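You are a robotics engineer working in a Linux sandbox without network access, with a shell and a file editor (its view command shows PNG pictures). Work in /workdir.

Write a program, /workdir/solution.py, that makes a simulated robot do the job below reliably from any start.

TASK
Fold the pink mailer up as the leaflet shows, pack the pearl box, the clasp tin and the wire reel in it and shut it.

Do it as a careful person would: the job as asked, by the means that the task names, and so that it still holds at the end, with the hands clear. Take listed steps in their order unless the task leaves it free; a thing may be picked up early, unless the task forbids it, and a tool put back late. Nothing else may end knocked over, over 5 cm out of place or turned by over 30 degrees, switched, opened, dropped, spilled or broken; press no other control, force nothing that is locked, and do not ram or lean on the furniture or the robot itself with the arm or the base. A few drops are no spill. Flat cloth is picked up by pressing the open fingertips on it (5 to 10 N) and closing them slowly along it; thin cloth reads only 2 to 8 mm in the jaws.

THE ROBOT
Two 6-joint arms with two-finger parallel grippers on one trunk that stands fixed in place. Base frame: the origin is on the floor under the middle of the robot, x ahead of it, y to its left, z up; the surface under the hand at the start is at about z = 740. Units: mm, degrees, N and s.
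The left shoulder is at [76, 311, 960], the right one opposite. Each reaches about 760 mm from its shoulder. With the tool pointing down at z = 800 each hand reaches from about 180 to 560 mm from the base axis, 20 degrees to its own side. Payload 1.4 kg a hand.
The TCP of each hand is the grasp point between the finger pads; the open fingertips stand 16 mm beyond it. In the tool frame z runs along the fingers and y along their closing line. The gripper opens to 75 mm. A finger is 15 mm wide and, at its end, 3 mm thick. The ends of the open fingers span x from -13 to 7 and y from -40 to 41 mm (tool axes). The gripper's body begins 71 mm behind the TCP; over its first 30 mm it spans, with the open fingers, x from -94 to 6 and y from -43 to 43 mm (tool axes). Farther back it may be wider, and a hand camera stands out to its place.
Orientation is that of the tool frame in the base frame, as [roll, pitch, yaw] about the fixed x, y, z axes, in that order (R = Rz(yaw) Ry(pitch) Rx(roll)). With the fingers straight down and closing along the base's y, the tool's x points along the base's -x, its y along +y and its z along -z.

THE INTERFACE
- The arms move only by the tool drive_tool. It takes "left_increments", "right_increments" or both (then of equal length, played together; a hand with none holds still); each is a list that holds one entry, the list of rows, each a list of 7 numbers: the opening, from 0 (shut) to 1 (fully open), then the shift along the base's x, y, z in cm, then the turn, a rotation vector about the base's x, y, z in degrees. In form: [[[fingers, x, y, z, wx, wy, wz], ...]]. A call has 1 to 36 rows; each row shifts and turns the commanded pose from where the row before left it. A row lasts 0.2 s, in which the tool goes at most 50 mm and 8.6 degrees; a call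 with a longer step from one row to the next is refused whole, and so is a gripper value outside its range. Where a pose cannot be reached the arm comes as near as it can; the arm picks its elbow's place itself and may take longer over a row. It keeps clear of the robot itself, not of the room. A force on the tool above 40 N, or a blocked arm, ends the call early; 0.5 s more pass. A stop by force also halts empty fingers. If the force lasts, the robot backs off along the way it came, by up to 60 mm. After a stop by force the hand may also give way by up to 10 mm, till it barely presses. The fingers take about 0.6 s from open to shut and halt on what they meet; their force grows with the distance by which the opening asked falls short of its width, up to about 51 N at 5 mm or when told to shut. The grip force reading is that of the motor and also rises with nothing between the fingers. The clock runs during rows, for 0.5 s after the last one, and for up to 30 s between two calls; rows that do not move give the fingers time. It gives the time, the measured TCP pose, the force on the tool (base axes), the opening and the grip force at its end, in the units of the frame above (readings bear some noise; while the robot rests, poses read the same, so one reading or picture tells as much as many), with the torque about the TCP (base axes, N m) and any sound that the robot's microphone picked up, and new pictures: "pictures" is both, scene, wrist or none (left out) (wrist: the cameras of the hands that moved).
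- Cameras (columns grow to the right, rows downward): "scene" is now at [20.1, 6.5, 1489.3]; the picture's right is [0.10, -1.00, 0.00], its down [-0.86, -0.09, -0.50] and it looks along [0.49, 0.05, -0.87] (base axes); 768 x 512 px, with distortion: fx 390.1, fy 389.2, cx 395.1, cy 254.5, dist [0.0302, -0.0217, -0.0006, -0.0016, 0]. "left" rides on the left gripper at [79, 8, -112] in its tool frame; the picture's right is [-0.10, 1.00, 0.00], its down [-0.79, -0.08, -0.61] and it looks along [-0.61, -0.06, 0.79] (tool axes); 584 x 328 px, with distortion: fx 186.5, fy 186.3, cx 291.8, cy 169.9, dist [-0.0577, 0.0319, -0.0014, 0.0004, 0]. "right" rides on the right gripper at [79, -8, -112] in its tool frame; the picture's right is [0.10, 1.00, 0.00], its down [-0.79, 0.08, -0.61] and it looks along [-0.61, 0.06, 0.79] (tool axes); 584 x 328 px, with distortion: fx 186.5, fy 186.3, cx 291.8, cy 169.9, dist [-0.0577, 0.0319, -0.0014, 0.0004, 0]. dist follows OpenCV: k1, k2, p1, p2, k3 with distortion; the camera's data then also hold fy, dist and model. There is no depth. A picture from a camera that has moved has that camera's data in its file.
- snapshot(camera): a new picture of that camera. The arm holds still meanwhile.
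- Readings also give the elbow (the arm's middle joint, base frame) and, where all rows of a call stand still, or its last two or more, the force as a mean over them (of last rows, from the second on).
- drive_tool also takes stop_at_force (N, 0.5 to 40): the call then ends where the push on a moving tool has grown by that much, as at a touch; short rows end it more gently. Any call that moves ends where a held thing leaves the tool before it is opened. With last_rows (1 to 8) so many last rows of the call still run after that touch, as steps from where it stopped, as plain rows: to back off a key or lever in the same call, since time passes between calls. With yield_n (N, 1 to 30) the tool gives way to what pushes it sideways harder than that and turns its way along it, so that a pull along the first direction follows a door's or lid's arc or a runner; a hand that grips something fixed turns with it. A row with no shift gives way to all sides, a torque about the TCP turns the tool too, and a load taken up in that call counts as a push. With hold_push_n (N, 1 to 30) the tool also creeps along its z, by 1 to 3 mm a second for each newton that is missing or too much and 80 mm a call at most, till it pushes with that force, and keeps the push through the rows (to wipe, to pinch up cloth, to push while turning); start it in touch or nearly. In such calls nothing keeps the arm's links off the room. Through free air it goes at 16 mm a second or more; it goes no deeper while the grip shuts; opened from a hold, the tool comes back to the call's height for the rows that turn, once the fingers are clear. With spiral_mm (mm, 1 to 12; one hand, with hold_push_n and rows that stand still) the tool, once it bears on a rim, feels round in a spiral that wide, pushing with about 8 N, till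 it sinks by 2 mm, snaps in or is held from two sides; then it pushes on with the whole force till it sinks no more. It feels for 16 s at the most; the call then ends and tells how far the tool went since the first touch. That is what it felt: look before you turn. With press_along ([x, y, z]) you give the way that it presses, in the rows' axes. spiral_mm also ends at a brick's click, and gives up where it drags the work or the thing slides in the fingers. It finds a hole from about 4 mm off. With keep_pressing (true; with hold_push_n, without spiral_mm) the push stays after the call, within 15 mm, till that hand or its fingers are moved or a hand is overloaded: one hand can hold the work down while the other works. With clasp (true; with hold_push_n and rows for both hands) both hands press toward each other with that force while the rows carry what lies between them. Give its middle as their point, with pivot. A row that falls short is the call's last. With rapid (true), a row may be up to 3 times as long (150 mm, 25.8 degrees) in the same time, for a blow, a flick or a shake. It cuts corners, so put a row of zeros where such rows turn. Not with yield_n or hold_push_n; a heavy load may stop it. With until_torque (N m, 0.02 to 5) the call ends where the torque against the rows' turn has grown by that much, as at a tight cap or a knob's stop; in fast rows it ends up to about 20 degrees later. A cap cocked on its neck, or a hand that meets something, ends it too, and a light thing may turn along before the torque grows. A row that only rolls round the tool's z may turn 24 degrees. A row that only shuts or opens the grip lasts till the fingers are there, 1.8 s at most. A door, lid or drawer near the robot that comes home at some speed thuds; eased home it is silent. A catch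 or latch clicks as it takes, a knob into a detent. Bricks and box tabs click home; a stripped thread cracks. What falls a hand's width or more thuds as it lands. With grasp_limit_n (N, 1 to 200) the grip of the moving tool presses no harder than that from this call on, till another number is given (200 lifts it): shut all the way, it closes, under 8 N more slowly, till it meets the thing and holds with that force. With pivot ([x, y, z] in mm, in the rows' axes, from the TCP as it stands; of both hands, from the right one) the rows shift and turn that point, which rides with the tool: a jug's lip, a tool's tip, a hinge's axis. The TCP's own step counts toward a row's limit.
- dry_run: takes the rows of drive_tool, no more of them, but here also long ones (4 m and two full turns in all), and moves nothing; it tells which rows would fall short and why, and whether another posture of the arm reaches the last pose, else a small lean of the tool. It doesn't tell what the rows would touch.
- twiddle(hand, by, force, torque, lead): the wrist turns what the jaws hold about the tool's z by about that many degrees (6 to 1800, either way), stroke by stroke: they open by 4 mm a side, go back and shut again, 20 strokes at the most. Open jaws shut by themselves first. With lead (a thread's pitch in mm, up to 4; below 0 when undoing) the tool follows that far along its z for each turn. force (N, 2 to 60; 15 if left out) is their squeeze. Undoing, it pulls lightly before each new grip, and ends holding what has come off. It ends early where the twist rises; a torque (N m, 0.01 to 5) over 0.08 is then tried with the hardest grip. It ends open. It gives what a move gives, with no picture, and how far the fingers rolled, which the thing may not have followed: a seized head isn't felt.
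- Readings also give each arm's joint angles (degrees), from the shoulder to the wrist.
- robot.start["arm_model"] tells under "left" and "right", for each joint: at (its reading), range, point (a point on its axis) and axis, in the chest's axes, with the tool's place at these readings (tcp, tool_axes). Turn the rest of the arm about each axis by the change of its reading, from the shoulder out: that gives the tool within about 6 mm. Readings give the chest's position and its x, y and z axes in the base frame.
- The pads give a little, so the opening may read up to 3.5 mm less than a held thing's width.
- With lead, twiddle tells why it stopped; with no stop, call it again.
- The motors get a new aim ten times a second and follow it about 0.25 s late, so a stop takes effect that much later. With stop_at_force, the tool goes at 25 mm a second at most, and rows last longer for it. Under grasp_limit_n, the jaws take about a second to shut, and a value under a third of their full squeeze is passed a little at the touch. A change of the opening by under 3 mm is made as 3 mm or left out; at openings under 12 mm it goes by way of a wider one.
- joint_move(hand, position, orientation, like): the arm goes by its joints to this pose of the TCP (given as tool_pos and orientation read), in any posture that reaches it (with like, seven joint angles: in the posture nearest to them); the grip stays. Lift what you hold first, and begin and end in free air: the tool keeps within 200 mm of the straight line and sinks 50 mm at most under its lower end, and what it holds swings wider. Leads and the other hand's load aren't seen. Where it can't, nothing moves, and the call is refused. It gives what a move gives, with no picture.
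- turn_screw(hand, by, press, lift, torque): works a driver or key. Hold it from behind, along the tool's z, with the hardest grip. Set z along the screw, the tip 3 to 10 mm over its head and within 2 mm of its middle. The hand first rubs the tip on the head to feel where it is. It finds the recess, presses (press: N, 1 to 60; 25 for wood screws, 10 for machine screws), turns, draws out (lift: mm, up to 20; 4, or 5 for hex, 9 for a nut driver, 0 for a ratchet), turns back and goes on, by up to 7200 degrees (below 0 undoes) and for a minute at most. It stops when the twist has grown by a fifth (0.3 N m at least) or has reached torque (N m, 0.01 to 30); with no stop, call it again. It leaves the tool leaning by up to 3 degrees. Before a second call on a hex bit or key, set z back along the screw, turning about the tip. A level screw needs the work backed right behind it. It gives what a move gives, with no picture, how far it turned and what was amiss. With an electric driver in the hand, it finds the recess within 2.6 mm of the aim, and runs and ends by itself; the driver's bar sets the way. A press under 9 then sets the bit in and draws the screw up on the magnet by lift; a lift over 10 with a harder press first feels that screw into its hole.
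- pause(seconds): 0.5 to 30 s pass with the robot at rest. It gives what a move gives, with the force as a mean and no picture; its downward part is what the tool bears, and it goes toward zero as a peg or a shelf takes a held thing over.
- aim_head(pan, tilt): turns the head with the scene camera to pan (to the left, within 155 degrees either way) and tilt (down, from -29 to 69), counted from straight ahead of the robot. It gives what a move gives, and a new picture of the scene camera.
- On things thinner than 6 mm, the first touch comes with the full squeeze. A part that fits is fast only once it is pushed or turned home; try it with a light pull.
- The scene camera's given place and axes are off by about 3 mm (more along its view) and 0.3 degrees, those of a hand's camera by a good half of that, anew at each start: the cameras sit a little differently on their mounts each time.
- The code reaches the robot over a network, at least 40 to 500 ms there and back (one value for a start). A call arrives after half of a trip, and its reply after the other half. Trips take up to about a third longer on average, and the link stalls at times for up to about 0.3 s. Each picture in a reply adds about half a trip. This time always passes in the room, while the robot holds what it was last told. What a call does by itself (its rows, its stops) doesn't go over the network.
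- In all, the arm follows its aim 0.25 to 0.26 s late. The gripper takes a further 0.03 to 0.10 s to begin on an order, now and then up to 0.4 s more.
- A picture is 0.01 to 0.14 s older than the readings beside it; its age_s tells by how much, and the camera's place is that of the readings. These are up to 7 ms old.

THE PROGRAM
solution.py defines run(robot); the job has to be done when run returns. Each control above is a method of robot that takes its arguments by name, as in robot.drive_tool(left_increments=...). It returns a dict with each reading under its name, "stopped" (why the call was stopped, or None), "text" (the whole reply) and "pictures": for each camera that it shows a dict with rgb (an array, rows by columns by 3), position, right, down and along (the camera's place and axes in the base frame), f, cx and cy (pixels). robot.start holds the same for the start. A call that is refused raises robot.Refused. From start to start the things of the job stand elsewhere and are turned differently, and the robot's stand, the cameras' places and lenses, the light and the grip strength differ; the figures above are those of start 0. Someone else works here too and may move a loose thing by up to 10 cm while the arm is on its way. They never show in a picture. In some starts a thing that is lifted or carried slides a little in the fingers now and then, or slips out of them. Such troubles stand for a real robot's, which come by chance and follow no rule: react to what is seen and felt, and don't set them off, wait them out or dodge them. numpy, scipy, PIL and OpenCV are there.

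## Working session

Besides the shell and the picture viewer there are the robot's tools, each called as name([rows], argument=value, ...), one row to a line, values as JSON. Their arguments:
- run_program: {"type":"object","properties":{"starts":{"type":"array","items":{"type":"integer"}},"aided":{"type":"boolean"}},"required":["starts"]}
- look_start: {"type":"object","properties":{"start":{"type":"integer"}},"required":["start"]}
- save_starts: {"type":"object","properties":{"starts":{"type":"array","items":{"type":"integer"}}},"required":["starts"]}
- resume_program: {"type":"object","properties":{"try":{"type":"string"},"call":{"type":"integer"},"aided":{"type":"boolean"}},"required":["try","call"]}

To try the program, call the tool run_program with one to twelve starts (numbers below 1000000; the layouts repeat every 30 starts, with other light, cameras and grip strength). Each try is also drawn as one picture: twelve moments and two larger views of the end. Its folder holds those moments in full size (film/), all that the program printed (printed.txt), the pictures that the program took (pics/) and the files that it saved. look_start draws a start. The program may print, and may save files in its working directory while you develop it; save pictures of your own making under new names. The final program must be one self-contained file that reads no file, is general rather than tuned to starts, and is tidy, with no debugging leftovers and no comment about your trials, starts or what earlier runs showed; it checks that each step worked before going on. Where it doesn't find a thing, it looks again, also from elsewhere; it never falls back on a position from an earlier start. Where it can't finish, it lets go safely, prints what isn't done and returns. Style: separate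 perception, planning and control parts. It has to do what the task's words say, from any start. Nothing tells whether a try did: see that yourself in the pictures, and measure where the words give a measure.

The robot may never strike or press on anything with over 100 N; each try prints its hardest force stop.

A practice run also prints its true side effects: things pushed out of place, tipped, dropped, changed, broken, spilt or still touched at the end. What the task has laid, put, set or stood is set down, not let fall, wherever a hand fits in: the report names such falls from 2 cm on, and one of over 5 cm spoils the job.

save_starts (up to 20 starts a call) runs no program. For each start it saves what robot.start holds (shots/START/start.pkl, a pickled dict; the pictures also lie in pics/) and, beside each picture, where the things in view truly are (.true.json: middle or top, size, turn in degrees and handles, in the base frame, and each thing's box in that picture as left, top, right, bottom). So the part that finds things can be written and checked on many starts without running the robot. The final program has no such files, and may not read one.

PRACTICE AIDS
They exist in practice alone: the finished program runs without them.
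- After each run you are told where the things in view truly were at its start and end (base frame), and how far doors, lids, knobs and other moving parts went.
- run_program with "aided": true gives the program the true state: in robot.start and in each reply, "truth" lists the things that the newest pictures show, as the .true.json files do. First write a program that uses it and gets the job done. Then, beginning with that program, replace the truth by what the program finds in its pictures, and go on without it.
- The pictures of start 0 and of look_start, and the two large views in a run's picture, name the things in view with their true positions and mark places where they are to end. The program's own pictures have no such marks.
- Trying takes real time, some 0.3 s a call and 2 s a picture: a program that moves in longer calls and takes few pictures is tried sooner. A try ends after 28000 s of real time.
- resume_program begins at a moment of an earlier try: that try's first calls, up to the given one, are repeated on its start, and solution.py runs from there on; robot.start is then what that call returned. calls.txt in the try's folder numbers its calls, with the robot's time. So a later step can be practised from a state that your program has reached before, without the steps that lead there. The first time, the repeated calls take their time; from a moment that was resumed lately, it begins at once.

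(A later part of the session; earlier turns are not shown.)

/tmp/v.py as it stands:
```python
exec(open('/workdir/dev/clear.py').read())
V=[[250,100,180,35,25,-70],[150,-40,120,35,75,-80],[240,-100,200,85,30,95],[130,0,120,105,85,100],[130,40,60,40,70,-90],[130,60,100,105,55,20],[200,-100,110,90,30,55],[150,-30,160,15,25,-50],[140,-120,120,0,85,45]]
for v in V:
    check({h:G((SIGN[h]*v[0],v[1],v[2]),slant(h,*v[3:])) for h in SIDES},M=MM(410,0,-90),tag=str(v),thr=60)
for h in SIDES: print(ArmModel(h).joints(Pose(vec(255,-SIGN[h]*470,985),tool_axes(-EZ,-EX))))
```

run_program(starts=[78,85,86,88,89,90,91,92], aided=true)

```text
start 78: the program ran to its end; ended at 1654 s after 674 calls; force stops 2, the hardest at 40 N; side effects: none; picture: runs/154_start78/film.png
truly, at the start (base frame, mm): pink mailer middle [462.0, 139.0, 741.0], turned -73.0 degrees; pearl box middle [505.0, 459.0, 748.0], turned -12.0 degrees; pink mailer inside top [466.0, 140.0, 743.0], turned -73.0 degrees; clasp tin middle [645.0, 379.0, 748.0], turned -179.0 degrees; wire reel middle [630.0, -77.0, 748.0], turned 177.0 degrees; pink mailer right front ear middle [414.0, 0.0, 741.0], turned to -0.0 degrees (shut 90.0, open 0.0); pink mailer front wall middle [378.0, 114.0, 741.0], turned to 0.0 degrees (shut 90.0, open 0.0); pink mailer right outer wall middle [500.0, 15.0, 741.0], turned to -0.0 degrees (shut 90.0, open 0.0); pink mailer right wall top middle [510.0, -19.0, 741.0], turned to 0.0 degrees (shut 90.0, open 0.0); pink mailer right inner wall middle [519.0, -52.0, 741.0], turned to 0.0 degrees (shut 90.0, open 0.0); pink mailer left front ear middle [345.0, 229.0, 741.0], turned to -0.0 degrees (shut 90.0, open 0.0); pink mailer right back ear middle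 [580.0, 49.0, 741.0], turned to 0.0 degrees (shut 90.0, open 0.0); pink mailer left inner wall middle [405.0, 330.0, 741.0], turned to 0.0 degrees (shut 90.0, open 0.0); pink mailer left outer wall middle [425.0, 264.0, 741.0], turned to -0.0 degrees (shut 90.0, open 0.0); pink mailer back wall middle [547.0, 165.0, 741.0], turned to -0.0 degrees (shut 90.0, open 0.0); pink mailer left wall top middle [415.0, 297.0, 741.0], turned to 0.0 degrees (shut 90.0, open 0.0)
truly, at the end (base frame, mm): 
truly, parts that move: pink mailer right front ear turns from 90 (shut) to 0 (open) degrees: -0 at the start, -27.7 to 168.1 on the way, 89.5 at the end; pink mailer front wall turns from 90 (shut) to 0 (open) degrees: 0 at the start, -0.1 to 146.4 on the way, 89.2 at the end; pink mailer right outer wall turns from 90 (shut) to 0 (open) degrees: -0 at the start, -0.2 to 90.4 on the way, 89.6 at the end; pink mailer right wall top turns from 90 (shut) to 0 (open) degrees: 0 at the start, -0.4 to 99.2 on the way, 82.7 at the end; pink mailer right inner wall turns from 90 (shut) to 0 (open) degrees: 0 at the start, 0 to 107.1 on the way, 96.6 at the end; pink mailer left front ear turns from 90 (shut) to 0 (open) degrees: -0 at the start, -27.7 to 162.2 on the way, 89.5 at the end; pink mailer right back ear turns from 90 (shut) to 0 (open) degrees: 0 at the start, -65 to 155.5 on the way, 89.5 at the end; pink mailer left inner wall turns from 90 (shut) to 0 (open) degrees: 0 at the start, -0.1 to 110.6 on the way, 98.5 at the end
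 ! 48 drag stopped in row 19 (right hand): the force on the tool passed its limit at 40 N (the readings are from after th
 setback 48 drag stopped in row 19 (right hand): the force on the tool passed
 ! 167 take_wings stopped in row 1 (left hand): the force on the tool passed its limit at 40 N (the readings are from after the 
 setback 167 take_wings stopped in row 1 (left hand): the force on the tool passed i
 redo 178 back wall does not rise BW -0/-0 lid 1/0 RLW 10/21
 ! 482 snap_tabs heard: click, click
 ! 517 snap_tabs heard: click, click
 ! 650 tuck_in stopped in row 1 (right hand): the held thing left the tool; the commanded pose is now the measured one
DONE calls 674 t 1654 cpu 67

start 85: the program ran to its end; ended at 1709 s after 738 calls; force stops 0; side effects: none; picture: runs/154_start85/film.png
truly, at the start (base frame, mm): pink mailer middle [511.0, 191.0, 741.0], turned 33.0 degrees; pearl box middle [383.0, 567.0, 748.0], turned -57.0 degrees; pink mailer inside top [508.0, 194.0, 743.0], turned 33.0 degrees; clasp tin middle [539.0, 522.0, 748.0], turned 67.0 degrees; wire reel middle [467.0, -198.0, 748.0], turned 155.0 degrees; pink mailer left inner wall middle [344.0, 82.0, 741.0], turned to 0.0 degrees (shut 90.0, open 0.0); pink mailer left wall top middle [372.0, 101.0, 741.0], turned to 0.0 degrees (shut 90.0, open 0.0); pink mailer left outer wall middle [402.0, 120.0, 741.0], turned to -0.0 degrees (shut 90.0, open 0.0); pink mailer left front ear middle [457.0, 52.0, 741.0], turned to -0.0 degrees (shut 90.0, open 0.0); pink mailer left back ear middle [363.0, 198.0, 741.0], turned to 0.0 degrees (shut 90.0, open 0.0); pink mailer tuck flap middle [370.0, 406.0, 741.0], turned to -0.0 degrees (shut 90.0, open 0.0);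 pink mailer left lid wing middle [323.0, 277.0, 741.0], turned to 0.0 degrees (shut 90.0, open 0.0); pink mailer front wall middle [558.0, 117.0, 741.0], turned to 0.0 degrees (shut 90.0, open 0.0); pink mailer lid middle [415.0, 337.0, 741.0], turned to -0.0 degrees (shut 90.0, open 0.0); pink mailer back wall middle [462.0, 264.0, 741.0], turned to -0.0 degrees (shut 90.0, open 0.0); pink mailer right lid wing middle [507.0, 397.0, 741.0], turned to 0.0 degrees (shut 90.0, open 0.0)
truly, at the end (base frame, mm): 
truly, parts that move: pink mailer left inner wall turns from 90 (shut) to 0 (open) degrees: 0 at the start, 0 to 109.6 on the way, 96.6 at the end; pink mailer left wall top turns from 90 (shut) to 0 (open) degrees: 0 at the start, 0 to 99.2 on the way, 82.7 at the end; pink mailer left outer wall turns from 90 (shut) to 0 (open) degrees: -0 at the start, -0.1 to 90.4 on the way, 89.6 at the end; pink mailer left front ear turns from 90 (shut) to 0 (open) degrees: -0 at the start, -27.9 to 167.8 on the way, 89.5 at the end; pink mailer left back ear turns from 90 (shut) to 0 (open) degrees: 0 at the start, -58.1 to 153.9 on the way, 89.5 at the end; pink mailer tuck flap turns from 90 (shut) to 0 (open) degrees: -0 at the start, -1.3 to 121.9 on the way, 88.4 at the end; pink mailer left lid wing turns from 90 (shut) to 0 (open) degrees: 0 at the start, 0 to 92.7 on the way, 89 at the end; pink mailer front wall turns from 90 (shut) to 0 (open) degrees: 0 at the start, 0 to 146.9 on the way, 89.2 at the end
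 redo 137 right lid wing stays flat RLW 15/20
 ! 511 snap_tabs stopped in row 2 (left hand): the held thing left the tool; the commanded pose is now the measured one
 ! 514 snap_tabs heard: click, click
 ! 516 snap_tabs left hand out of reach, approached as far as the arm can: row 1 (row 1: the arm can't take that pose from this
 setback 516 snap_tabs a pose is out of reach
 ! 548 snap_tabs stopped in row 3 (right hand): the held thing left the tool; the commanded pose is now the measured one
 ! 551 snap_tabs heard: click, click
 ! 716 tuck_in stopped in row 2 (right hand): the held thing left the tool; the commanded pose is now the measured one
DONE calls 738 t 1708 cpu 73

start 86: the program ran to its end; ended at 1446 s after 634 calls; force stops 1, the hardest at 40 N; side effects: none; picture: runs/154_start86/film.png
truly, at the start (base frame, mm): pink mailer middle [384.0, 91.0, 741.0], turned -101.0 degrees; pearl box middle [293.0, 481.0, 748.0], turned -104.0 degrees; pink mailer inside top [388.0, 91.0, 743.0], turned -101.0 degrees; clasp tin middle [301.0, 369.0, 748.0], turned -86.0 degrees; wire reel middle [452.0, -239.0, 748.0], turned -92.0 degrees; pink mailer right front ear middle [277.0, -10.0, 741.0], turned to -0.0 degrees (shut 90.0, open 0.0); pink mailer left inner wall middle [421.0, 287.0, 741.0], turned to 0.0 degrees (shut 90.0, open 0.0); pink mailer left wall top middle [415.0, 254.0, 741.0], turned to 0.0 degrees (shut 90.0, open 0.0); pink mailer right outer wall middle [361.0, -36.0, 741.0], turned to -0.0 degrees (shut 90.0, open 0.0); pink mailer right wall top middle [354.0, -71.0, 741.0], turned to 0.0 degrees (shut 90.0, open 0.0); pink mailer right inner wall middle [348.0, -104.0, 741.0], turned to 0.0 degrees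 (shut 90.0, open 0.0); pink mailer left front ear middle [321.0, 225.0, 741.0], turned to -0.0 degrees (shut 90.0, open 0.0); pink mailer left outer wall middle [408.0, 219.0, 741.0], turned to -0.0 degrees (shut 90.0, open 0.0); pink mailer front wall middle [298.0, 108.0, 741.0], turned to 0.0 degrees (shut 90.0, open 0.0); pink mailer right back ear middle [448.0, -42.0, 741.0], turned to 0.0 degrees (shut 90.0, open 0.0); pink mailer left back ear middle [492.0, 193.0, 741.0], turned to 0.0 degrees (shut 90.0, open 0.0)
truly, at the end (base frame, mm): pink mailer middle [459.0, 1.0, 741.0], turned -83.0 degrees
truly, parts that move: pink mailer right front ear turns from 90 (shut) to 0 (open) degrees: -0 at the start, -27.7 to 169.3 on the way, 89.5 at the end; pink mailer left inner wall turns from 90 (shut) to 0 (open) degrees: 0 at the start, -0.1 to 110.2 on the way, 96.6 at the end; pink mailer left wall top turns from 90 (shut) to 0 (open) degrees: 0 at the start, -0.3 to 98.8 on the way, 82.7 at the end; pink mailer right outer wall turns from 90 (shut) to 0 (open) degrees: -0 at the start, -0.1 to 90.4 on the way, 89.6 at the end; pink mailer right wall top turns from 90 (shut) to 0 (open) degrees: 0 at the start, -0.2 to 99.3 on the way, 83.2 at the end; pink mailer right inner wall turns from 90 (shut) to 0 (open) degrees: 0 at the start, -0.1 to 108.5 on the way, 96.2 at the end; pink mailer left front ear turns from 90 (shut) to 0 (open) degrees: -0 at the start, -27.7 to 166.7 on the way, 89.5 at the end; pink mailer left outer wall turns from 90 (shut) to 0 (open) degrees: -0 at the start, -0.1 to 90.4 on the way, 89.6 at the end
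 redo 70 front wall stays flat FW 13/14
 ! 442 snap_tabs heard: click, click
 ! 477 snap_tabs heard: click, click
 ! 492 pick stopped in row 5 (left hand): the force on the tool passed its limit at 40 N (the readings are from after the 
 setback 492 pick stopped in row 5 (left hand): the force on the tool passed i
DONE calls 634 t 1446 cpu 64

start 88: the program ran to its end; ended at 1733 s after 735 calls; force stops 0; side effects: none; picture: runs/154_start88/film.png
truly, at the start (base frame, mm): pink mailer middle [327.0, 26.0, 741.0], turned -67.0 degrees; pearl box middle [367.0, 294.0, 748.0], turned 52.0 degrees; pink mailer inside top [331.0, 28.0, 743.0], turned -67.0 degrees; clasp tin middle [391.0, 425.0, 748.0], turned -2.0 degrees; wire reel middle [443.0, -224.0, 748.0], turned -56.0 degrees; pink mailer left back ear middle [360.0, 170.0, 741.0], turned to 0.0 degrees (shut 90.0, open 0.0); pink mailer left inner wall middle [249.0, 209.0, 741.0], turned to 0.0 degrees (shut 90.0, open 0.0); pink mailer left wall top middle [263.0, 178.0, 741.0], turned to 0.0 degrees (shut 90.0, open 0.0); pink mailer left outer wall middle [276.0, 146.0, 741.0], turned to -0.0 degrees (shut 90.0, open 0.0); pink mailer front wall middle [246.0, -8.0, 741.0], turned to 0.0 degrees (shut 90.0, open 0.0); pink mailer left lid wing middle [445.0, 196.0, 741.0], turned to 0.0 degrees (shut 90.0, open 0.0); pink mailer right front ear middle [294.0, -118.0, 741.0], turned to -0.0 degrees (shut 90.0, open 0.0); pink mailer left front ear middle [200.0, 103.0, 741.0], turned to -0.0 degrees (shut 90.0, open 0.0); pink mailer right outer wall middle [378.0, -93.0, 741.0], turned to -0.0 degrees (shut 90.0, open 0.0); pink mailer back wall middle [408.0, 61.0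, 741.0], turned to -0.0 degrees (shut 90.0, open 0.0); pink mailer right wall top middle [391.0, -126.0, 741.0], turned to 0.0 degrees (shut 90.0, open 0.0)
truly, at the end (base frame, mm): 
truly, parts that move: pink mailer left back ear turns from 90 (shut) to 0 (open) degrees: 0 at the start, -69.3 to 154.5 on the way, 89.5 at the end; pink mailer left inner wall turns from 90 (shut) to 0 (open) degrees: 0 at the start, -0.1 to 111.6 on the way, 95.6 at the end; pink mailer left wall top turns from 90 (shut) to 0 (open) degrees: 0 at the start, -0.7 to 98.8 on the way, 83.7 at the end; pink mailer left outer wall turns from 90 (shut) to 0 (open) degrees: -0 at the start, -0.4 to 90.3 on the way, 89.6 at the end; pink mailer front wall turns from 90 (shut) to 0 (open) degrees: 0 at the start, 0 to 145.8 on the way, 89.2 at the end; pink mailer left lid wing turns from 90 (shut) to 0 (open) degrees: 0 at the start, 0 to 92.7 on the way, 89 at the end; pink mailer right front ear turns from 90 (shut) to 0 (open) degrees: -0 at the start, -25.8 to 168.6 on the way, 89.5 at the end; pink mailer left front ear turns from 90 (shut) to 0 (open) degrees: -0 at the start, -25.8 to 170 on the way, 89.5 at the end
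 setback 17 pick the item has been moved
 redo 98 front wall stays flat FW 2/3
 redo 117 front wall stays flat FW 17/18
 ! 530 snap_tabs heard: click, click
 ! 563 snap_tabs stopped in row 2 (right hand): the held thing left the tool; the commanded pose is now the measured one
 ! 564 snap_tabs stopped in row 2 (right hand): the held thing left the tool; the commanded pose is now the measured one
 ! 567 snap_tabs heard: click, click
 ! 600 put_in stopped in row 1 (left hand): the held thing left the tool; the commanded pose is now the measured one
 setback 601 check_grip the item is not in the jaws
DONE calls 735 t 1733 cpu 66

start 89: the program ran to its end; ended at 1774 s after 725 calls; force stops 2, the hardest at 40 N; side effects: none; picture: runs/154_start89/film.png
truly, at the start (base frame, mm): pink mailer middle [473.0, 31.0, 741.0], turned -65.0 degrees; pearl box middle [410.0, 314.0, 748.0], turned -34.0 degrees; pink mailer inside top [477.0, 33.0, 743.0], turned -65.0 degrees; clasp tin middle [635.0, 306.0, 748.0], turned 80.0 degrees; wire reel middle [630.0, -265.0, 748.0], turned -48.0 degrees; pink mailer front wall middle [394.0, -6.0, 741.0], turned to 0.0 degrees (shut 90.0, open 0.0); pink mailer left front ear middle [344.0, 103.0, 741.0], turned to -0.0 degrees (shut 90.0, open 0.0); pink mailer right front ear middle [446.0, -114.0, 741.0], turned to -0.0 degrees (shut 90.0, open 0.0); pink mailer left outer wall middle [418.0, 149.0, 741.0], turned to -0.0 degrees (shut 90.0, open 0.0); pink mailer right outer wall middle [529.0, -86.0, 741.0], turned to -0.0 degrees (shut 90.0, open 0.0); pink mailer left wall top middle [403.0, 180.0, 741.0], turned to 0.0 degrees (shut 90.0, open 0.0); pink mailer right wall top middle [544.0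, -118.0, 741.0], turned to 0.0 degrees (shut 90.0, open 0.0); pink mailer left inner wall middle [389.0, 211.0, 741.0], turned to 0.0 degrees (shut 90.0, open 0.0); pink mailer right inner wall middle [558.0, -149.0, 741.0], turned to 0.0 degrees (shut 90.0, open 0.0); pink mailer back wall middle [553.0, 69.0, 741.0], turned to -0.0 degrees (shut 90.0, open 0.0); pink mailer left back ear middle [501.0, 177.0, 741.0], turned to 0.0 degrees (shut 90.0, open 0.0)
truly, at the end (base frame, mm): 
truly, parts that move: pink mailer front wall turns from 90 (shut) to 0 (open) degrees: 0 at the start, 0 to 145.5 on the way, 89.2 at the end; pink mailer left front ear turns from 90 (shut) to 0 (open) degrees: -0 at the start, -25 to 166.4 on the way, 89.5 at the end; pink mailer right front ear turns from 90 (shut) to 0 (open) degrees: -0 at the start, -25 to 169.3 on the way, 89.5 at the end; pink mailer left outer wall turns from 90 (shut) to 0 (open) degrees: -0 at the start, -0.1 to 90.4 on the way, 89.6 at the end; pink mailer right outer wall turns from 90 (shut) to 0 (open) degrees: -0 at the start, -0.2 to 90.3 on the way, 89.6 at the end; pink mailer left wall top turns from 90 (shut) to 0 (open) degrees: 0 at the start, -0.2 to 98.6 on the way, 83.1 at the end; pink mailer right wall top turns from 90 (shut) to 0 (open) degrees: 0 at the start, -0.1 to 99 on the way, 83.8 at the end; pink mailer left inner wall turns from 90 (shut) to 0 (open) degrees: 0 at the start, 0 to 112.1 on the way, 96.3 at the end
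 setback 17 check_grip the item is not in the jaws
 ! 93 seat_pinch stopped in row 4 (right hand): the force on the tool passed its limit at 40 N (the readings are from after the
 setback 93 seat_pinch stopped in row 4 (right hand): the force on the tool passed 
 redo 99 front wall stays flat FW 0/1
 ! 232 hold_down stopped in row 3 (left hand): the arm was blocked (hand on something outside); the commanded pose is now the m
 setback 232 hold_down stopped in row 3 (left hand): the arm was blocked (hand on s
 redo 242 back wall does not stay up BW 49/49 lid -0/-1 LBE 0/0 RBE 1/0 RLW 3/2 FW 17/16
 ! 288 drag stopped in row 7 (right hand): the force on the tool passed its limit at 40 N (the readings are from after the
 setback 288 drag stopped in row 7 (right hand): the force on the tool passed 
 ! 350 tip_front_wall stopped in row 7 (left hand): the arm was blocked (hand on something outside); the commanded pose is now the m
 setback 350 tip_front_wall stopped in row 7 (left hand): the arm was blocked (hand on s
 redo 360 front wall does not stay up FW 44/43 LFE -1/0 RFE 2/0 BW 85/84 lid -20/-17
 ! 533 snap_tabs heard: click, click
 ! 567 snap_tabs heard: click, click
DONE calls 725 t 1774 cpu 69

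start 90: the program ran to its end; ended at 1614 s after 639 calls; force stops 0; side effects: none; picture: runs/154_start90/film.png
truly, at the start (base frame, mm): pink mailer middle [439.0, -56.0, 741.0], turned -143.0 degrees; pearl box middle [451.0, 373.0, 748.0], turned -125.0 degrees; pink mailer inside top [441.0, -59.0, 743.0], turned -143.0 degrees; clasp tin middle [551.0, 259.0, 748.0], turned -92.0 degrees; wire reel middle [483.0, -372.0, 748.0], turned -82.0 degrees; pink mailer right lid wing middle [458.0, -262.0, 741.0], turned to 0.0 degrees (shut 90.0, open 0.0); pink mailer right back ear middle [396.0, -198.0, 741.0], turned to 0.0 degrees (shut 90.0, open 0.0); pink mailer right inner wall middle [281.0, -177.0, 741.0], turned to -0.0 degrees (shut 90.0, open 0.0); pink mailer right wall top middle [308.0, -156.0, 741.0], turned to -0.0 degrees (shut 90.0, open 0.0); pink mailer tuck flap middle [595.0, -260.0, 741.0], turned to -0.0 degrees (shut 90.0, open 0.0); pink mailer right outer wall middle [336.0, -135.0, 741.0], turned to -0.0 degrees (shut 90.0, open 0.0); pink mailer lid middle [545.0, -195.0, 741.0], turned to -0.0 degrees (shut 90.0, open 0.0)
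truly, at the end (base frame, mm): 
truly, parts that move: pink mailer right lid wing turns from 90 (shut) to 0 (open) degrees: 0 at the start, -15.2 to 90.7 on the way, 89 at the end; pink mailer right back ear turns from 90 (shut) to 0 (open) degrees: 0 at the start, -60.8 to 154.6 on the way, 89.5 at the end; pink mailer right inner wall turns from 90 (shut) to 0 (open) degrees: -0 at the start, -0 to 111.5 on the way, 97.7 at the end; pink mailer right wall top turns from 90 (shut) to 0 (open) degrees: -0 at the start, -0.1 to 99.3 on the way, 81.6 at the end; pink mailer tuck flap turns from 90 (shut) to 0 (open) degrees: -0 at the start, -1.4 to 115.8 on the way, 88.4 at the end; pink mailer right outer wall turns from 90 (shut) to 0 (open) degrees: -0 at the start, -0.2 to 90.4 on the way, 89.6 at the end; pink mailer lid turns from 90 (shut) to 0 (open) degrees: -0 at the start, -37.8 to 91.2 on the way, 91.2 at the end; pink mailer back wall turns from 90 (shut) to 0 (open) degrees: -0 at the start, -0.1 to 155.8 on the way, 91.2 at the end
 ! 437 snap_tabs stopped in row 2 (left hand): the held thing left the tool; the commanded pose is now the measured one
 ! 440 snap_tabs heard: click, click
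 ! 476 snap_tabs stopped in row 3 (right hand): the held thing left the tool; the commanded pose is now the measured one
 ! 479 snap_tabs heard: click, click
DONE calls 639 t 1614 cpu 64

start 91: the program ran to its end; ended at 1523 s after 670 calls; force stops 1, the hardest at 40 N; side effects: none; picture: runs/154_start91/film.png
truly, at the start (base frame, mm): pink mailer middle [311.0, -32.0, 741.0], turned -104.0 degrees; pearl box middle [287.0, 280.0, 748.0], turned -44.0 degrees; pink mailer inside top [315.0, -33.0, 743.0], turned -104.0 degrees; clasp tin middle [491.0, 281.0, 748.0], turned 100.0 degrees; wire reel middle [413.0, -388.0, 748.0], turned 118.0 degrees; pink mailer left wall top middle [352.0, 128.0, 741.0], turned to 0.0 degrees (shut 90.0, open 0.0); pink mailer left outer wall middle [343.0, 94.0, 741.0], turned to -0.0 degrees (shut 90.0, open 0.0); pink mailer left inner wall middle [360.0, 161.0, 741.0], turned to 0.0 degrees (shut 90.0, open 0.0); pink mailer left front ear middle [257.0, 105.0, 741.0], turned to -0.0 degrees (shut 90.0, open 0.0); pink mailer right outer wall middle [280.0, -158.0, 741.0], turned to -0.0 degrees (shut 90.0, open 0.0); pink mailer right wall top middle [271.0, -192.0, 741.0], turned to 0.0 degrees (shut 90.0, open 0.0); pink mailer right back ear middle [366.0, -170.0, 741.0], turned to 0.0 degrees (shut 90.0, open 0.0); pink mailer left back ear middle [425.0, 63.0, 741.0], turned to 0.0 degrees (shut 90.0, open 0.0); pink mailer right inner wall middle [263.0, -225.0, 741.0], turned to 0.0 degrees (shut 90.0, open 0.0); pink mailer right front ear middle [198.0, -127.0, 741.0], turned to -0.0 degrees (shut 90.0, open 0.0); pink mailer front wall middle [226.0, -11.0, 741.0], turned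 to 0.0 degrees (shut 90.0, open 0.0)
truly, at the end (base frame, mm): 
truly, parts that move: pink mailer left wall top turns from 90 (shut) to 0 (open) degrees: 0 at the start, -0.5 to 97.5 on the way, 81.4 at the end; pink mailer left outer wall turns from 90 (shut) to 0 (open) degrees: -0 at the start, -0.1 to 90.4 on the way, 89.6 at the end; pink mailer left inner wall turns from 90 (shut) to 0 (open) degrees: 0 at the start, 0 to 111.2 on the way, 97.9 at the end; pink mailer left front ear turns from 90 (shut) to 0 (open) degrees: -0 at the start, -18.1 to 169.7 on the way, 89.5 at the end; pink mailer right outer wall turns from 90 (shut) to 0 (open) degrees: -0 at the start, -0.1 to 90.4 on the way, 89.6 at the end; pink mailer right wall top turns from 90 (shut) to 0 (open) degrees: 0 at the start, -0.3 to 99.3 on the way, 82.3 at the end; pink mailer right back ear turns from 90 (shut) to 0 (open) degrees: 0 at the start, -53 to 151.9 on the way, 89.5 at the end; pink mailer left back ear turns from 90 (shut) to 0 (open) degrees: 0 at the start, -53 to 152.1 on the way, 89.5 at the end
 redo 87 front wall stays flat FW 11/13
 ! 146 seat_pinch stopped in row 5 (right hand): the force on the tool passed its limit at 40 N (the readings are from after the
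 setback 146 seat_pinch stopped in row 5 (right hand): the force on the tool passed 
 redo 153 right lid wing stays flat RLW -11/0
 ! 477 snap_tabs stopped in row 4 (left hand): the held thing left the tool; the commanded pose is now the measured one
 ! 480 snap_tabs heard: click, click
 ! 515 snap_tabs heard: click, click
DONE calls 670 t 1523 cpu 66

start 92: the program ran to its end; ended at 1420 s after 650 calls; force stops 0; side effects: none; picture: runs/154_start92/film.png
truly, at the start (base frame, mm): pink mailer middle [440.0, -151.0, 741.0], turned 79.0 degrees; pearl box middle [343.0, 224.0, 748.0], turned 34.0 degrees; pink mailer inside top [436.0, -150.0, 743.0], turned 79.0 degrees; clasp tin middle [603.0, 267.0, 748.0], turned -155.0 degrees; wire reel middle [497.0, -429.0, 748.0], turned 131.0 degrees; pink mailer left back ear middle [332.0, -253.0, 741.0], turned to 0.0 degrees (shut 90.0, open 0.0); pink mailer left lid wing middle [247.0, -227.0, 741.0], turned to 0.0 degrees (shut 90.0, open 0.0); pink mailer right lid wing middle [288.0, -10.0, 741.0], turned to 0.0 degrees (shut 90.0, open 0.0); pink mailer back wall middle [353.0, -135.0, 741.0], turned to -0.0 degrees (shut 90.0, open 0.0); pink mailer right back ear middle [377.0, -17.0, 741.0], turned to 0.0 degrees (shut 90.0, open 0.0); pink mailer left outer wall middle [416.0, -279.0, 741.0], turned to -0.0 degrees (shut 90.0, open 0.0); pink mailer left wall top middle [409.0, -313.0, 741.0], turned to 0.0 degrees (shut 90.0, open 0.0); pink mailer lid middle [268.0, -119.0, 741.0], turned to -0.0 degrees (shut 90.0, open 0.0); pink mailer left inner wall middle [403.0, -347.0, 741.0], turned to 0.0 degrees (shut 90.0, open 0.0); pink mailer right inner wall middle [476.0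, 45.0, 741.0], turned to 0.0 degrees (shut 90.0, open 0.0); pink mailer right wall top middle [470.0, 11.0, 741.0], turned to 0.0 degrees (shut 90.0, open 0.0)
truly, at the end (base frame, mm): 
truly, parts that move: pink mailer left back ear turns from 90 (shut) to 0 (open) degrees: 0 at the start, -70.3 to 152.2 on the way, 89.5 at the end; pink mailer left lid wing turns from 90 (shut) to 0 (open) degrees: 0 at the start, 0 to 92.7 on the way, 89 at the end; pink mailer right lid wing turns from 90 (shut) to 0 (open) degrees: 0 at the start, -18.2 to 91.2 on the way, 89 at the end; pink mailer back wall turns from 90 (shut) to 0 (open) degrees: -0 at the start, -0.1 to 158.8 on the way, 91.2 at the end; pink mailer right back ear turns from 90 (shut) to 0 (open) degrees: 0 at the start, -70.3 to 154.7 on the way, 89.5 at the end; pink mailer left outer wall turns from 90 (shut) to 0 (open) degrees: -0 at the start, -0.1 to 90.4 on the way, 89.6 at the end; pink mailer left wall top turns from 90 (shut) to 0 (open) degrees: 0 at the start, -0.4 to 97.8 on the way, 83.4 at the end; pink mailer lid turns from 90 (shut) to 0 (open) degrees: -0 at the start, -40.7 to 91.2 on the way, 91.2 at the end
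 ! 180 lift_back_wall stopped in row 12 (left hand): the arm was blocked; the commanded pose is now the measured one
 setback 180 lift_back_wall stopped in row 12 (left hand): the arm was blocked; the comm
 ! 447 snap_tabs stopped in row 2 (left hand): the held thing left the tool; the commanded pose is now the measured one
 ! 448 snap_tabs stopped in row 2 (left hand): the held thing left the tool; the commanded pose is now the measured one
 ! 451 snap_tabs heard: click, click
 ! 487 snap_tabs stopped in row 3 (right hand): the held thing left the tool; the commanded pose is now the measured one
 ! 490 snap_tabs heard: click, click
DONE calls 650 t 1420 cpu 70
```

View /workdir/runs/154_start86/film.png

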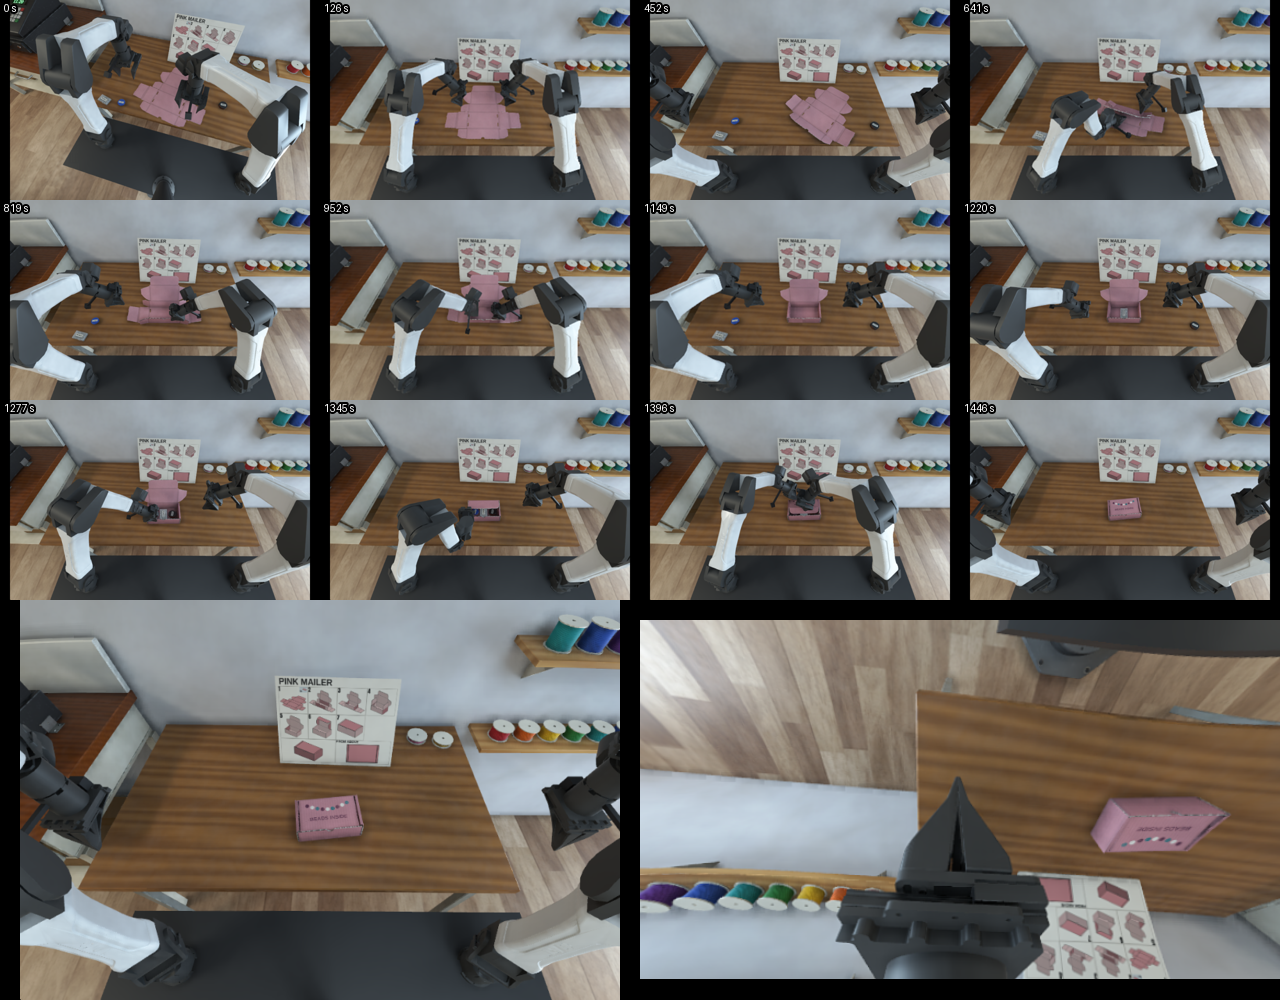

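```bash
cd /workdir && tail -22 runs/154_start86/verbose.txt | cut -c1-200; ls runs/154_start86 runs/154_start86/film
```

```text
304 attempt [448.  -7.] -91 d[-3. -2.] -1 t0 FW 88/87 LFE -12/-13 RFE -11/-13 BW 81/81 lid -14/-14
-- 6 folding the four ears in 304 802.6
316 take_front_wall [432.  -1.] -91 d[-2. -1.] -1 t0
320 bring_to [432.  -2.] -91 d[-3. -2.] -1 t0
355 attempt [433.  -1.] -91 d[-3. -2.] -1 t0 LBE 91/90 LFE 89/91 BW 78/78 FW 77/76 lid -15/-13
396 attempt [434.  -1.] -91 d[-3. -2.] -1 t0 RBE 93/90 RFE 89/89 BW 79/77 FW 79/78 lid -18/-14
-- 7 rolling and locking the left side wall 396 968.4
454 attempt [434.  -0.] -90 d[-2. -2.] -0 t0 LOW 89/90 LWT 83/82 LIW 99/97 BW 90/88 FW 87/88 lid -17/-13 LLW -3/0
-- 8 rolling and locking the right side wall 454 1079.4
488 attempt [434.  -1.] -91 d[-2. -2.] -1 t0 ROW 89/90 RWT 78/83 RIW 100/96 BW 94/89? FW 89/89 lid -20/-13 RLW -13/-10
-- 9 packing the three things 488 1148.9
 setback 492 pick ('stopped in row 5 (left hand): the force on the tool passed its limit at 40 N (the readings are from after the stop); the commanded pose is now the measured one',)
497 pack [434.  -1.] -91 d[-2. -2.] -1 t0
-- 10 shutting the lid 539 1260.3
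542 shut [430.  -2.] -92 d[-2. -2.] -1 t0 lid -22/-14 tuck 3/-1 LLW -3/0 RLW -12/-10
555 take_front_wall [428.   2.] -90 d[-1. -3.] -1 t0
573 attempt [428.   3.] -90 d[-1. -2.] -1 t0 lid -9/-5 tuck 46/48
586 lower_wings_in [445.   2.] -89 d[-2. -1.] -0 t0 lid 29/33 tuck 48/48 LLW 88/90 RLW 86/87
601 attempt [448.  -0.] -91 d[-2. -2.] -1 t0 lid 40/45 tuck 67/61 LLW 77/88 RLW 87/88
613 tuck_in [452.  -1.] -89 d[-1. -3.] -1 t0
625 attempt [459.  -0.] -84 d[-1. -2.] -1 t0 lid 72/72 tuck 97/102
633 attempt [459.  -1.] -84 d[-0. -2.] -1 t0 lid 95/91 tuck 84/88?
runs/154_start86:
calls.txt
film
film.png
log.pkl
pics
printed.txt
solution.py
verbose.txt

runs/154_start86/film:
00_0s.png
01_126s.png
02_452s.png
03_641s.png
04_819s.png
05_952s.png
06_1149s.png
07_1220s.png
08_1277s.png
09_1345s.png
10_1396s.png
11_1446s.png
```

```bash
cd /workdir && cat dev/v.py | head -30; python3 dev/v.py 154_start86 487 500 l | cut -c1-220
```

```text
import sys,glob,pickle,json
src=open('/tmp/final.py').read(); exec(src); w=open('/workdir/dev/wrap.py').read(); exec(w[:w.index('class Spy')])
def load(run): return pickle.load(open(sorted(glob.glob(f'/workdir/runs/{run}/log.pkl') or glob.glob(f'/workdir/runs/{run}*/log.pkl'))[0],'rb'))
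def hand_of(e,h):
    H=Hand(h,e['r']); H.model.errors=e['errors'][h]; H.aim=e['aim'][h]; return H
def show(run,a,b,sides='lr',keys=None):
    prev=None
    for e in load(run)['log']:
        if not a<=e['n']<=b: continue
        F=thaw(e['frame']); o=f"{e['n']} {e['where'][:9]}"
        if 'left_tool_pos' in e['r']:
            for h in SIDES:
                if h[0] not in sides: continue
                H=hand_of(e,h); t=F.inverse()@H.tip; g=thaw(e['goal'][h]).seen_from(F.inverse())
                o+=f" {h[0]}{t.p} e{t.p-g.pose.p} F{F.R.T@H.force} g{H.gap:.0f}"
        if 'scene' in e['r']['pictures'] and e['raw']:
            o+=f" => {[int(v) for v in e['raw']['centre'][:2]]} {e['raw']['yaw']:.0f} t{e['raw']['tilt']} "+' '.join(f'{abbr(k)}{v:.0f}'+'?'*(k not in e['fresh']) for k,v in sorted(e['ang'].items()) if (abbr(k) in keys if keys else abs(v)>2))
        if e['call']=='snapshot' and 'scene' not in e['r']['pictures']: continue
        import re; o=re.sub(r'\s+',' ',o).replace('[ ','[').replace('.','').replace('-0','0')
        if e['call']=='snapshot' and prev: prev+=o[o.find(' =>'):] if '=>' in o else ''
        else:
            if prev: print(prev)
            prev=o
    print(prev)
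if __name__=='__main__':
    a=sys.argv; show(a[1],int(a[2]),int(a[3]),a[4] if len(a)>4 else 'lr',a[5].split(',') if len(a)>5 else None)
489 pick l[-476 -148 77] e[-1 -1 3] F[1 -2 1] g68
491 pick l[-485 -151 28] e[-1 -3 2] F[-1 -1 -1] g68
492 pick l[-485 -151 6] e[-1 -3 2] F[-1 0 -1] g68
493 break_off l[-486 -151 55] e[-1 0 0] F[0 -1 2] g68
494 find l[-468 -187 246] e[0 0 1] F[0 0 0] g68 => [436, 1] -90 t0 BW89 FW89 LBE90? LFE90? LIW97 LOW90? LWT82 lid-13 RBE90? RFE90? RIW96 RLW-10 ROW90 RWT83
496 pack l[-200 -47 190] e[0 0 0] F[2 -3 0] g68 => [436, 1] -90 t0 BW89? FW89 LBE90? LFE90? LIW97 LOW90 LWT82 lid-13 RBE90? RFE90? RIW96 RLW-10 ROW90 RWT83
498 pick l[-478 -145 74] e[0 1 1] F[0 -1 0] g68
500 pick l[-484 -150 24] e[0 -1 -2] F[-1 0 -3] g68
```

```bash
cd /workdir && cat src/a_geom.py src/b_arm.py src/c_mailer.py
```

```text
"""Folds a roll-end mailer from its flat blank, packs three things in it and shuts it.

Parts: geometry and models, perception, planning, control, and the job itself.
Units are mm, degrees and N. The mailer's own frame has X to the right of someone
who faces its front wall, Y towards the lid and Z up from the table.
"""
import re
from contextlib import suppress
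from dataclasses import dataclass, field, replace
from itertools import product

import cv2
import numpy as np
from scipy.ndimage import binary_fill_holes, map_coordinates
from scipy.optimize import least_squares
from scipy.spatial.transform import Rotation

TABLE_Z = 740.0
LEFT, RIGHT = "left", "right"
SIDES = (LEFT, RIGHT)
SIGN = {LEFT: -1, RIGHT: 1}
OTHER = {LEFT: RIGHT, RIGHT: LEFT}
EX, EY, EZ = np.eye(3)


class Failure(Exception):
    """A step of the job cannot be finished."""


class Setback(Exception):
    """A move was cut short, or the work is not where it was; the step may be tried again."""


# ======================================================================================
# Geometry
# ======================================================================================

def vec(*values):
    return np.array(values, float)


def unit(v):
    v = np.asarray(v, float)
    return v / np.linalg.norm(v)


def sin(degrees):
    return np.sin(np.radians(degrees))


def cos(degrees):
    return np.cos(np.radians(degrees))


def wrap(degrees, period=360.0):
    return (degrees + period / 2) % period - period / 2


def turn(rotation_vector):
    """Rotation matrix of a rotation vector in degrees."""
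    return cv2.Rodrigues(np.radians(np.asarray(rotation_vector, float)))[0]


def turn_vector(matrix):
    return Rotation.from_matrix(matrix).as_rotvec(degrees=True)


def tool_axes(along, camera_side):
    """Tool orientation with the fingers pointing along a direction and the camera to one side."""
    z = unit(along)
    x = unit(np.asarray(camera_side, float) - z * (z @ camera_side))
    return np.column_stack([x, np.cross(z, x), z])


@dataclass
class Pose:
    p: np.ndarray
    R: np.ndarray = field(default_factory=lambda: np.eye(3))

    def __matmul__(self, other):
        return Pose(self.p + self.R @ other.p, self.R @ other.R)

    def inverse(self):
        return Pose(-self.R.T @ self.p, self.R.T)

    def apply(self, points):
        return np.asarray(points, float) @ self.R.T + self.p

    def shifted(self, offset):
        return Pose(self.p + offset, self.R)

    def turned(self, rotation_vector, about):
        R = turn(rotation_vector)
        return Pose(about + R @ (self.p - about), R @ self.R)

    def towards(self, other, share):
        return Pose(self.p + share * (other.p - self.p),
                    turn(share * turn_vector(other.R @ self.R.T)) @ self.R)


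def on_table(x, y, yaw):
    return Pose(vec(x, y, TABLE_Z), turn(EZ * yaw))


def yaw_of(pose):
    return np.degrees(np.arctan2(pose.R[1, 0], pose.R[0, 0]))


def apart(a, b):
    """How far two poses on the table differ, with a degree counting as 2.5 mm."""
    return np.hypot(np.linalg.norm(a.p - b.p), 2.5 * wrap(yaw_of(a) - yaw_of(b)))


# ======================================================================================
# Model of an arm
# ======================================================================================

JOINT_LOW = vec(-148, -88, 20, -88, 2, -118)
JOINT_HIGH = vec(173, 118, 175, 88, 178, 118)
JOINT_STIFFNESS = vec(80, 80, 80, 10, 10, 10) * 1000 * np.pi / 180    # N mm per degree
JOINT_FRICTION = vec(0.12, 0.37, 0.22, 0.29, 0.27, 0.2)                # degrees of lag
UNSEEN_FLEX = 0.06    # share of a joint's wind-up that lies beyond its motor's reading
UPPER_ARM, FOREARM, WRIST_LINK = 264.0, vec(-60, 0, 245), 74.0
WRIST_TO_TCP = vec(44.2, 0, 166.2)
TCP_TO_TIP = Pose(vec(3, 0, 15))
FULL_GAP = 75.0


SPHERE = np.array([unit(v) for v in product((-1, 0, 1), repeat=3) if any(v)])
TRUNK = np.array(list(product((-100, 158), (-380, 380), (878, 895))), float)


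def padded(points, radius):
    """Points whose convex hull is that of the given ones, grown by a radius."""
    return (np.array(points, float)[:, None] + radius * SPHERE).reshape(-1, 3)


class ArmModel:
    """Kinematics of one arm, as its motors read it and as it truly stands.

    The errors are six joint offsets, the shift and tilt of the arm's foot, and the
    shift and tilt of the hand camera on its mount.
    """

    ERROR_SPREAD = vec(1.2, 2, 2.5, 3, 2, 2, 5, 5, 4, 0.8, 0.8, 1.7, 1.7, 2.2, 0.2, 0.2)

    def __init__(self, side):
        self.sign = SIGN[side]
        self.foot = vec(60, -300 * self.sign, 960)
        self.errors = np.zeros(16)

    def chain(self, q):
        """Points on the six joint axes, the axes, and the TCP's pose."""
        R = turn(EZ * self.sign * q[0])
        shoulder, pitch_axis = self.foot + 20 * R[:, 0], R[:, 1]
        R = R @ turn(EY * q[1])
        elbow = shoulder + UPPER_ARM * R[:, 2]
        R = R @ turn(EY * q[2])
        wrist = elbow + R @ FOREARM
        R = R @ turn(EY * q[3])
        knuckle, swing_axis = wrist + WRIST_LINK * R[:, 2], self.sign * R[:, 0]
        R = R @ turn(EX * self.sign * (q[4] - 90)) @ turn(EZ * self.sign * q[5])
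        points = np.array([self.foot, shoulder, elbow, wrist, knuckle, knuckle])
        axes = np.array([self.sign * EZ, pitch_axis, pitch_axis, pitch_axis, swing_axis,
                         self.sign * R[:, 2]])
        return points, axes, Pose(knuckle + R @ WRIST_TO_TCP, R)

    def read_tcp(self, q):
        return self.chain(q)[2]

    def read_joints(self, tcp):
        """Joint angles for a TCP pose as it is read; a pose too far off gives a straight elbow."""
        knuckle = tcp.p - tcp.R @ WRIST_TO_TCP - self.foot
        heading = np.degrees(np.arctan2(knuckle[1], knuckle[0]))
        plane = turn(EZ * heading)
        along = plane.T @ tcp.R[:, 2]
        pitch = np.degrees(np.arctan2(along[0], along[2])) % 360
        swing = -np.degrees(np.arcsin(np.clip(along[1], -1, 1)))
        wrist = plane.T @ knuckle - 20 * EX - WRIST_LINK * vec(sin(pitch), 0, cos(pitch))
        forearm = np.linalg.norm(FOREARM)
        bend = np.arccos(np.clip((wrist @ wrist - UPPER_ARM ** 2 - forearm ** 2)
                                 / (2 * UPPER_ARM * forearm), -1, 1))
        shoulder = np.degrees(np.arctan2(wrist[0], wrist[2])
                              - np.arctan2(forearm * np.sin(bend), UPPER_ARM + forearm * np.cos(bend)))
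        elbow = np.degrees(bend + np.arctan2(-FOREARM[0], FOREARM[2]))
        roll = (plane @ turn(EY * pitch) @ turn(EX * swing)).T @ tcp.R
        return vec(self.sign * heading, shoulder, elbow, pitch - shoulder - elbow,
                   90 + self.sign * swing, self.sign * np.degrees(np.arctan2(roll[1, 0], roll[0, 0])))

    def footing(self, errors):
        tilt = turn([errors[9], errors[10], 0])
        return Pose(self.foot + errors[6:9] - tilt @ self.foot, tilt)

    def tip(self, q, errors=None):
        """True pose of the point between the fingertips at these joint readings."""
        errors = self.errors if errors is None else errors
        return self.footing(errors) @ self.read_tcp(q + errors[:6]) @ TCP_TO_TIP

    def joints(self, tip):
        """Joint readings at which the fingertips truly have this pose."""
        tcp = self.footing(self.errors).inverse() @ tip @ TCP_TO_TIP.inverse()
        return self.read_joints(tcp) - self.errors[:6]

    def camera(self, q, mount, errors=None):
        """True pose of the hand camera, whose given pose in the tool's frame is mount."""
        errors = self.errors if errors is None else errors
        true_mount = Pose(mount.p + errors[11:14], mount.R @ turn([errors[14], errors[15], 0]))
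        return self.tip(q, errors) @ TCP_TO_TIP.inverse() @ true_mount

    def bodies(self, q, gap, margin):
        """Convex hulls round the two fingers, the gripper's body, and the parts behind it."""
        points, axes, _ = self.chain(q + self.errors[:6])
        _, shoulder, elbow, wrist, knuckle, _ = self.footing(self.errors).apply(points)
        hand = [padded([(x, side * (gap / 2 + y), z) for y, x, z in
                        ((0, 4, 0), (0, -5, 0), (3, 4, 0), (3, -5, 0), (0, 4, -87), (0, -88, -87),
                         (19, 4, -87), (19, -88, -87))], margin) for side in (-1, 1)]
        hand += [padded(list(product((-97, 3), (-46, 46), (-117, -87))), margin),
                 padded([(-47, 0, -130), (-47, 0, -215)], 34 + margin),
                 padded([(0, 0, -150), (76, -8 * self.sign, -138)], 24 + margin)]
        swing_motor = knuckle - self.sign * axes[4] * 85
        return [self.tip(q).apply(part) for part in hand] + [
            padded(ends, radius + margin) for ends, radius in
            (((knuckle, swing_motor), 40), ((knuckle, wrist), 48), ((wrist, elbow), 58), ((elbow, shoulder), 58))]

    def margin(self, tip):
        """Degrees that the joints have left to their limits at this pose."""
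        q = self.joints(tip)
        return min((q - JOINT_LOW).min(), (JOINT_HIGH - q).min())

    def jacobian(self, q, point):
        """Shift of a point on the tool (mm) and turn of the tool per degree of each joint."""
        points, axes, _ = self.chain(q)
        return np.vstack([np.radians(np.cross(axes, point - points)).T, axes.T])

    def wind_up(self, q, force, point):
        """How far the soft joints must be aimed past q to exert this force at this point."""
        return np.degrees(self.jacobian(q, point)[:3].T @ force) / JOINT_STIFFNESS


# ======================================================================================
# Model of the mailer
# ======================================================================================

CARD = 3.0
HALF_WIDTH, HALF_DEPTH, WALL = 98.2, 56.5, 63.0
HEM, TABS = ("outer wall", "wall top", "inner wall"), 2    # of each side wall
FRONT, BACK = "front", "back"
END_SIGN = {FRONT: -1, BACK: 1}


@dataclass
class Panel:
    """A panel of the flat blank: it hangs on its parent by a crease and reaches outward from it."""
    parent: str
    crease: np.ndarray
    outward: np.ndarray
    outline: np.ndarray

    @property
    def axis(self):
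        return vec(self.outward[1], -self.outward[0], 0)

    @property
    def length(self):
        return ((self.outline - self.crease) @ self.outward).max()


def blank_panels():
    def panel(parent, crease, outward, outline):
        return Panel(parent, vec(*crease, 0), outward, np.array([(x, y, 0.0) for x, y in outline]))

    def mirrored(half):
        return half + [(-x, y) for x, y in half[::-1]]

    notch = [(11.5 * sin(a), -119.5 + 11.5 * cos(a)) for a in (12, 38, 64, 90)]
    corner = [(60 + 22 * cos(a), 264 + 22 * sin(a)) for a in np.linspace(0, 90, 5)]
    ear = [(95, 59.5), (146.8, 59.5), (146.8, 102), (121, 117), (95, 117.8)]
    panels = {
        "base": panel(None, (0, 0), EY, mirrored([(98.2, -56.5), (98.2, 56.5)])),
        "front wall": panel("base", (0, -56.5), -EY, mirrored(notch + [(95, -119.5), (95, -56.5)])),
        "back wall": panel("base", (0, 56.5), EY, mirrored([(95, 56.5), (95, 119.5)])),
        "lid": panel("back wall", (0, 119.5), EY, mirrored([(87, 119.5), (87, 229)])),
        "tuck": panel("lid", (0, 229), EY, mirrored([(81, 229)] + corner))}
    for side, sign in SIGN.items():
        for name, parent, crease, outline in (
                ("front ear", "front wall", (95, -88), [(x, -y) for x, y in ear[::-1]]),
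                ("back ear", "back wall", (95, 88), ear),
                ("outer wall", "base", (98.2, 0),
                 [(98.2, -58.2), (161.2, -58.2), (161.2, 58.2), (98.2, 58.2)]),
                ("wall top", side + " outer wall", (161.2, 0),
                 [(161.2, -55.5), (168.1, -54.6), (168.1, 54.6), (161.2, 55.5)]),
                ("inner wall", side + " wall top", (168.1, 0),
                 [(168.1, -54.6), (229.7, -52), (229.7, 52), (168.1, 54.6)]),
                ("lid wing", "lid", (87, 190),
                 [(87, 122), (97, 124.5), (107, 130.3), (118, 140), (130, 154.5), (139.3, 170),
                  (139.3, 205.5), (87, 224)])):
            panels[f"{side} {name}"] = panel(parent, (sign * crease[0], crease[1]), sign * EX,
                                             [(sign * x, y) for x, y in outline[::sign]])
    return panels


PANELS = blank_panels()
CREASES = [name for name in PANELS if name != "base"]


@dataclass
class Mailer:
    """Where the mailer lies and how far each crease is folded."""
    frame: Pose
    angles: dict = field(default_factory=lambda: dict.fromkeys(CREASES, 0.0))

    def folded(self, angles):
        return Mailer(self.frame, {**self.angles, **angles})

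    def placed(self, frame):
        return Mailer(frame, self.angles)

    def placements(self):
        """For each panel, the pose that takes its middle plane from the blank to the mailer's frame."""
        poses = {"base": Pose(EZ * CARD / 2)}
        for name in CREASES:
            panel = PANELS[name]
            fold = Pose(np.zeros(3)).turned(panel.axis * self.angles[name], panel.crease)
            poses[name] = poses[panel.parent] @ fold
        return poses

    def corners(self):
        return self.frame.apply(np.vstack([pose.apply(PANELS[name].outline)
                                           for name, pose in self.placements().items()]))


ITEM_HEIGHT = 16.0


@dataclass
class Item:
    """A thing to be packed, the width at which it is gripped, and where it lies.

    Its colour reaches from its top down to the height `coloured_from`.
    """
    name: str
    footprint: np.ndarray
    width: float
    round: bool
    coloured_from: float
    pose: Pose = None

    def corners(self, pose=None):
        return (pose or self.pose).apply(np.vstack([self.footprint + EZ * z
                                                    for z in (self.coloured_from, ITEM_HEIGHT)]))


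def things_to_pack():
    circle = np.array([(cos(a), sin(a), 0) for a in range(0, 360, 20)])
    return [Item("pearl box", np.array(list(product((-35, 35), (-23, 23), [0.0]))), 46, False, 3),
            Item("clasp tin", 22 * circle, 44, True, 6), Item("wire reel", 24 * circle, 48, True, 13)]
```

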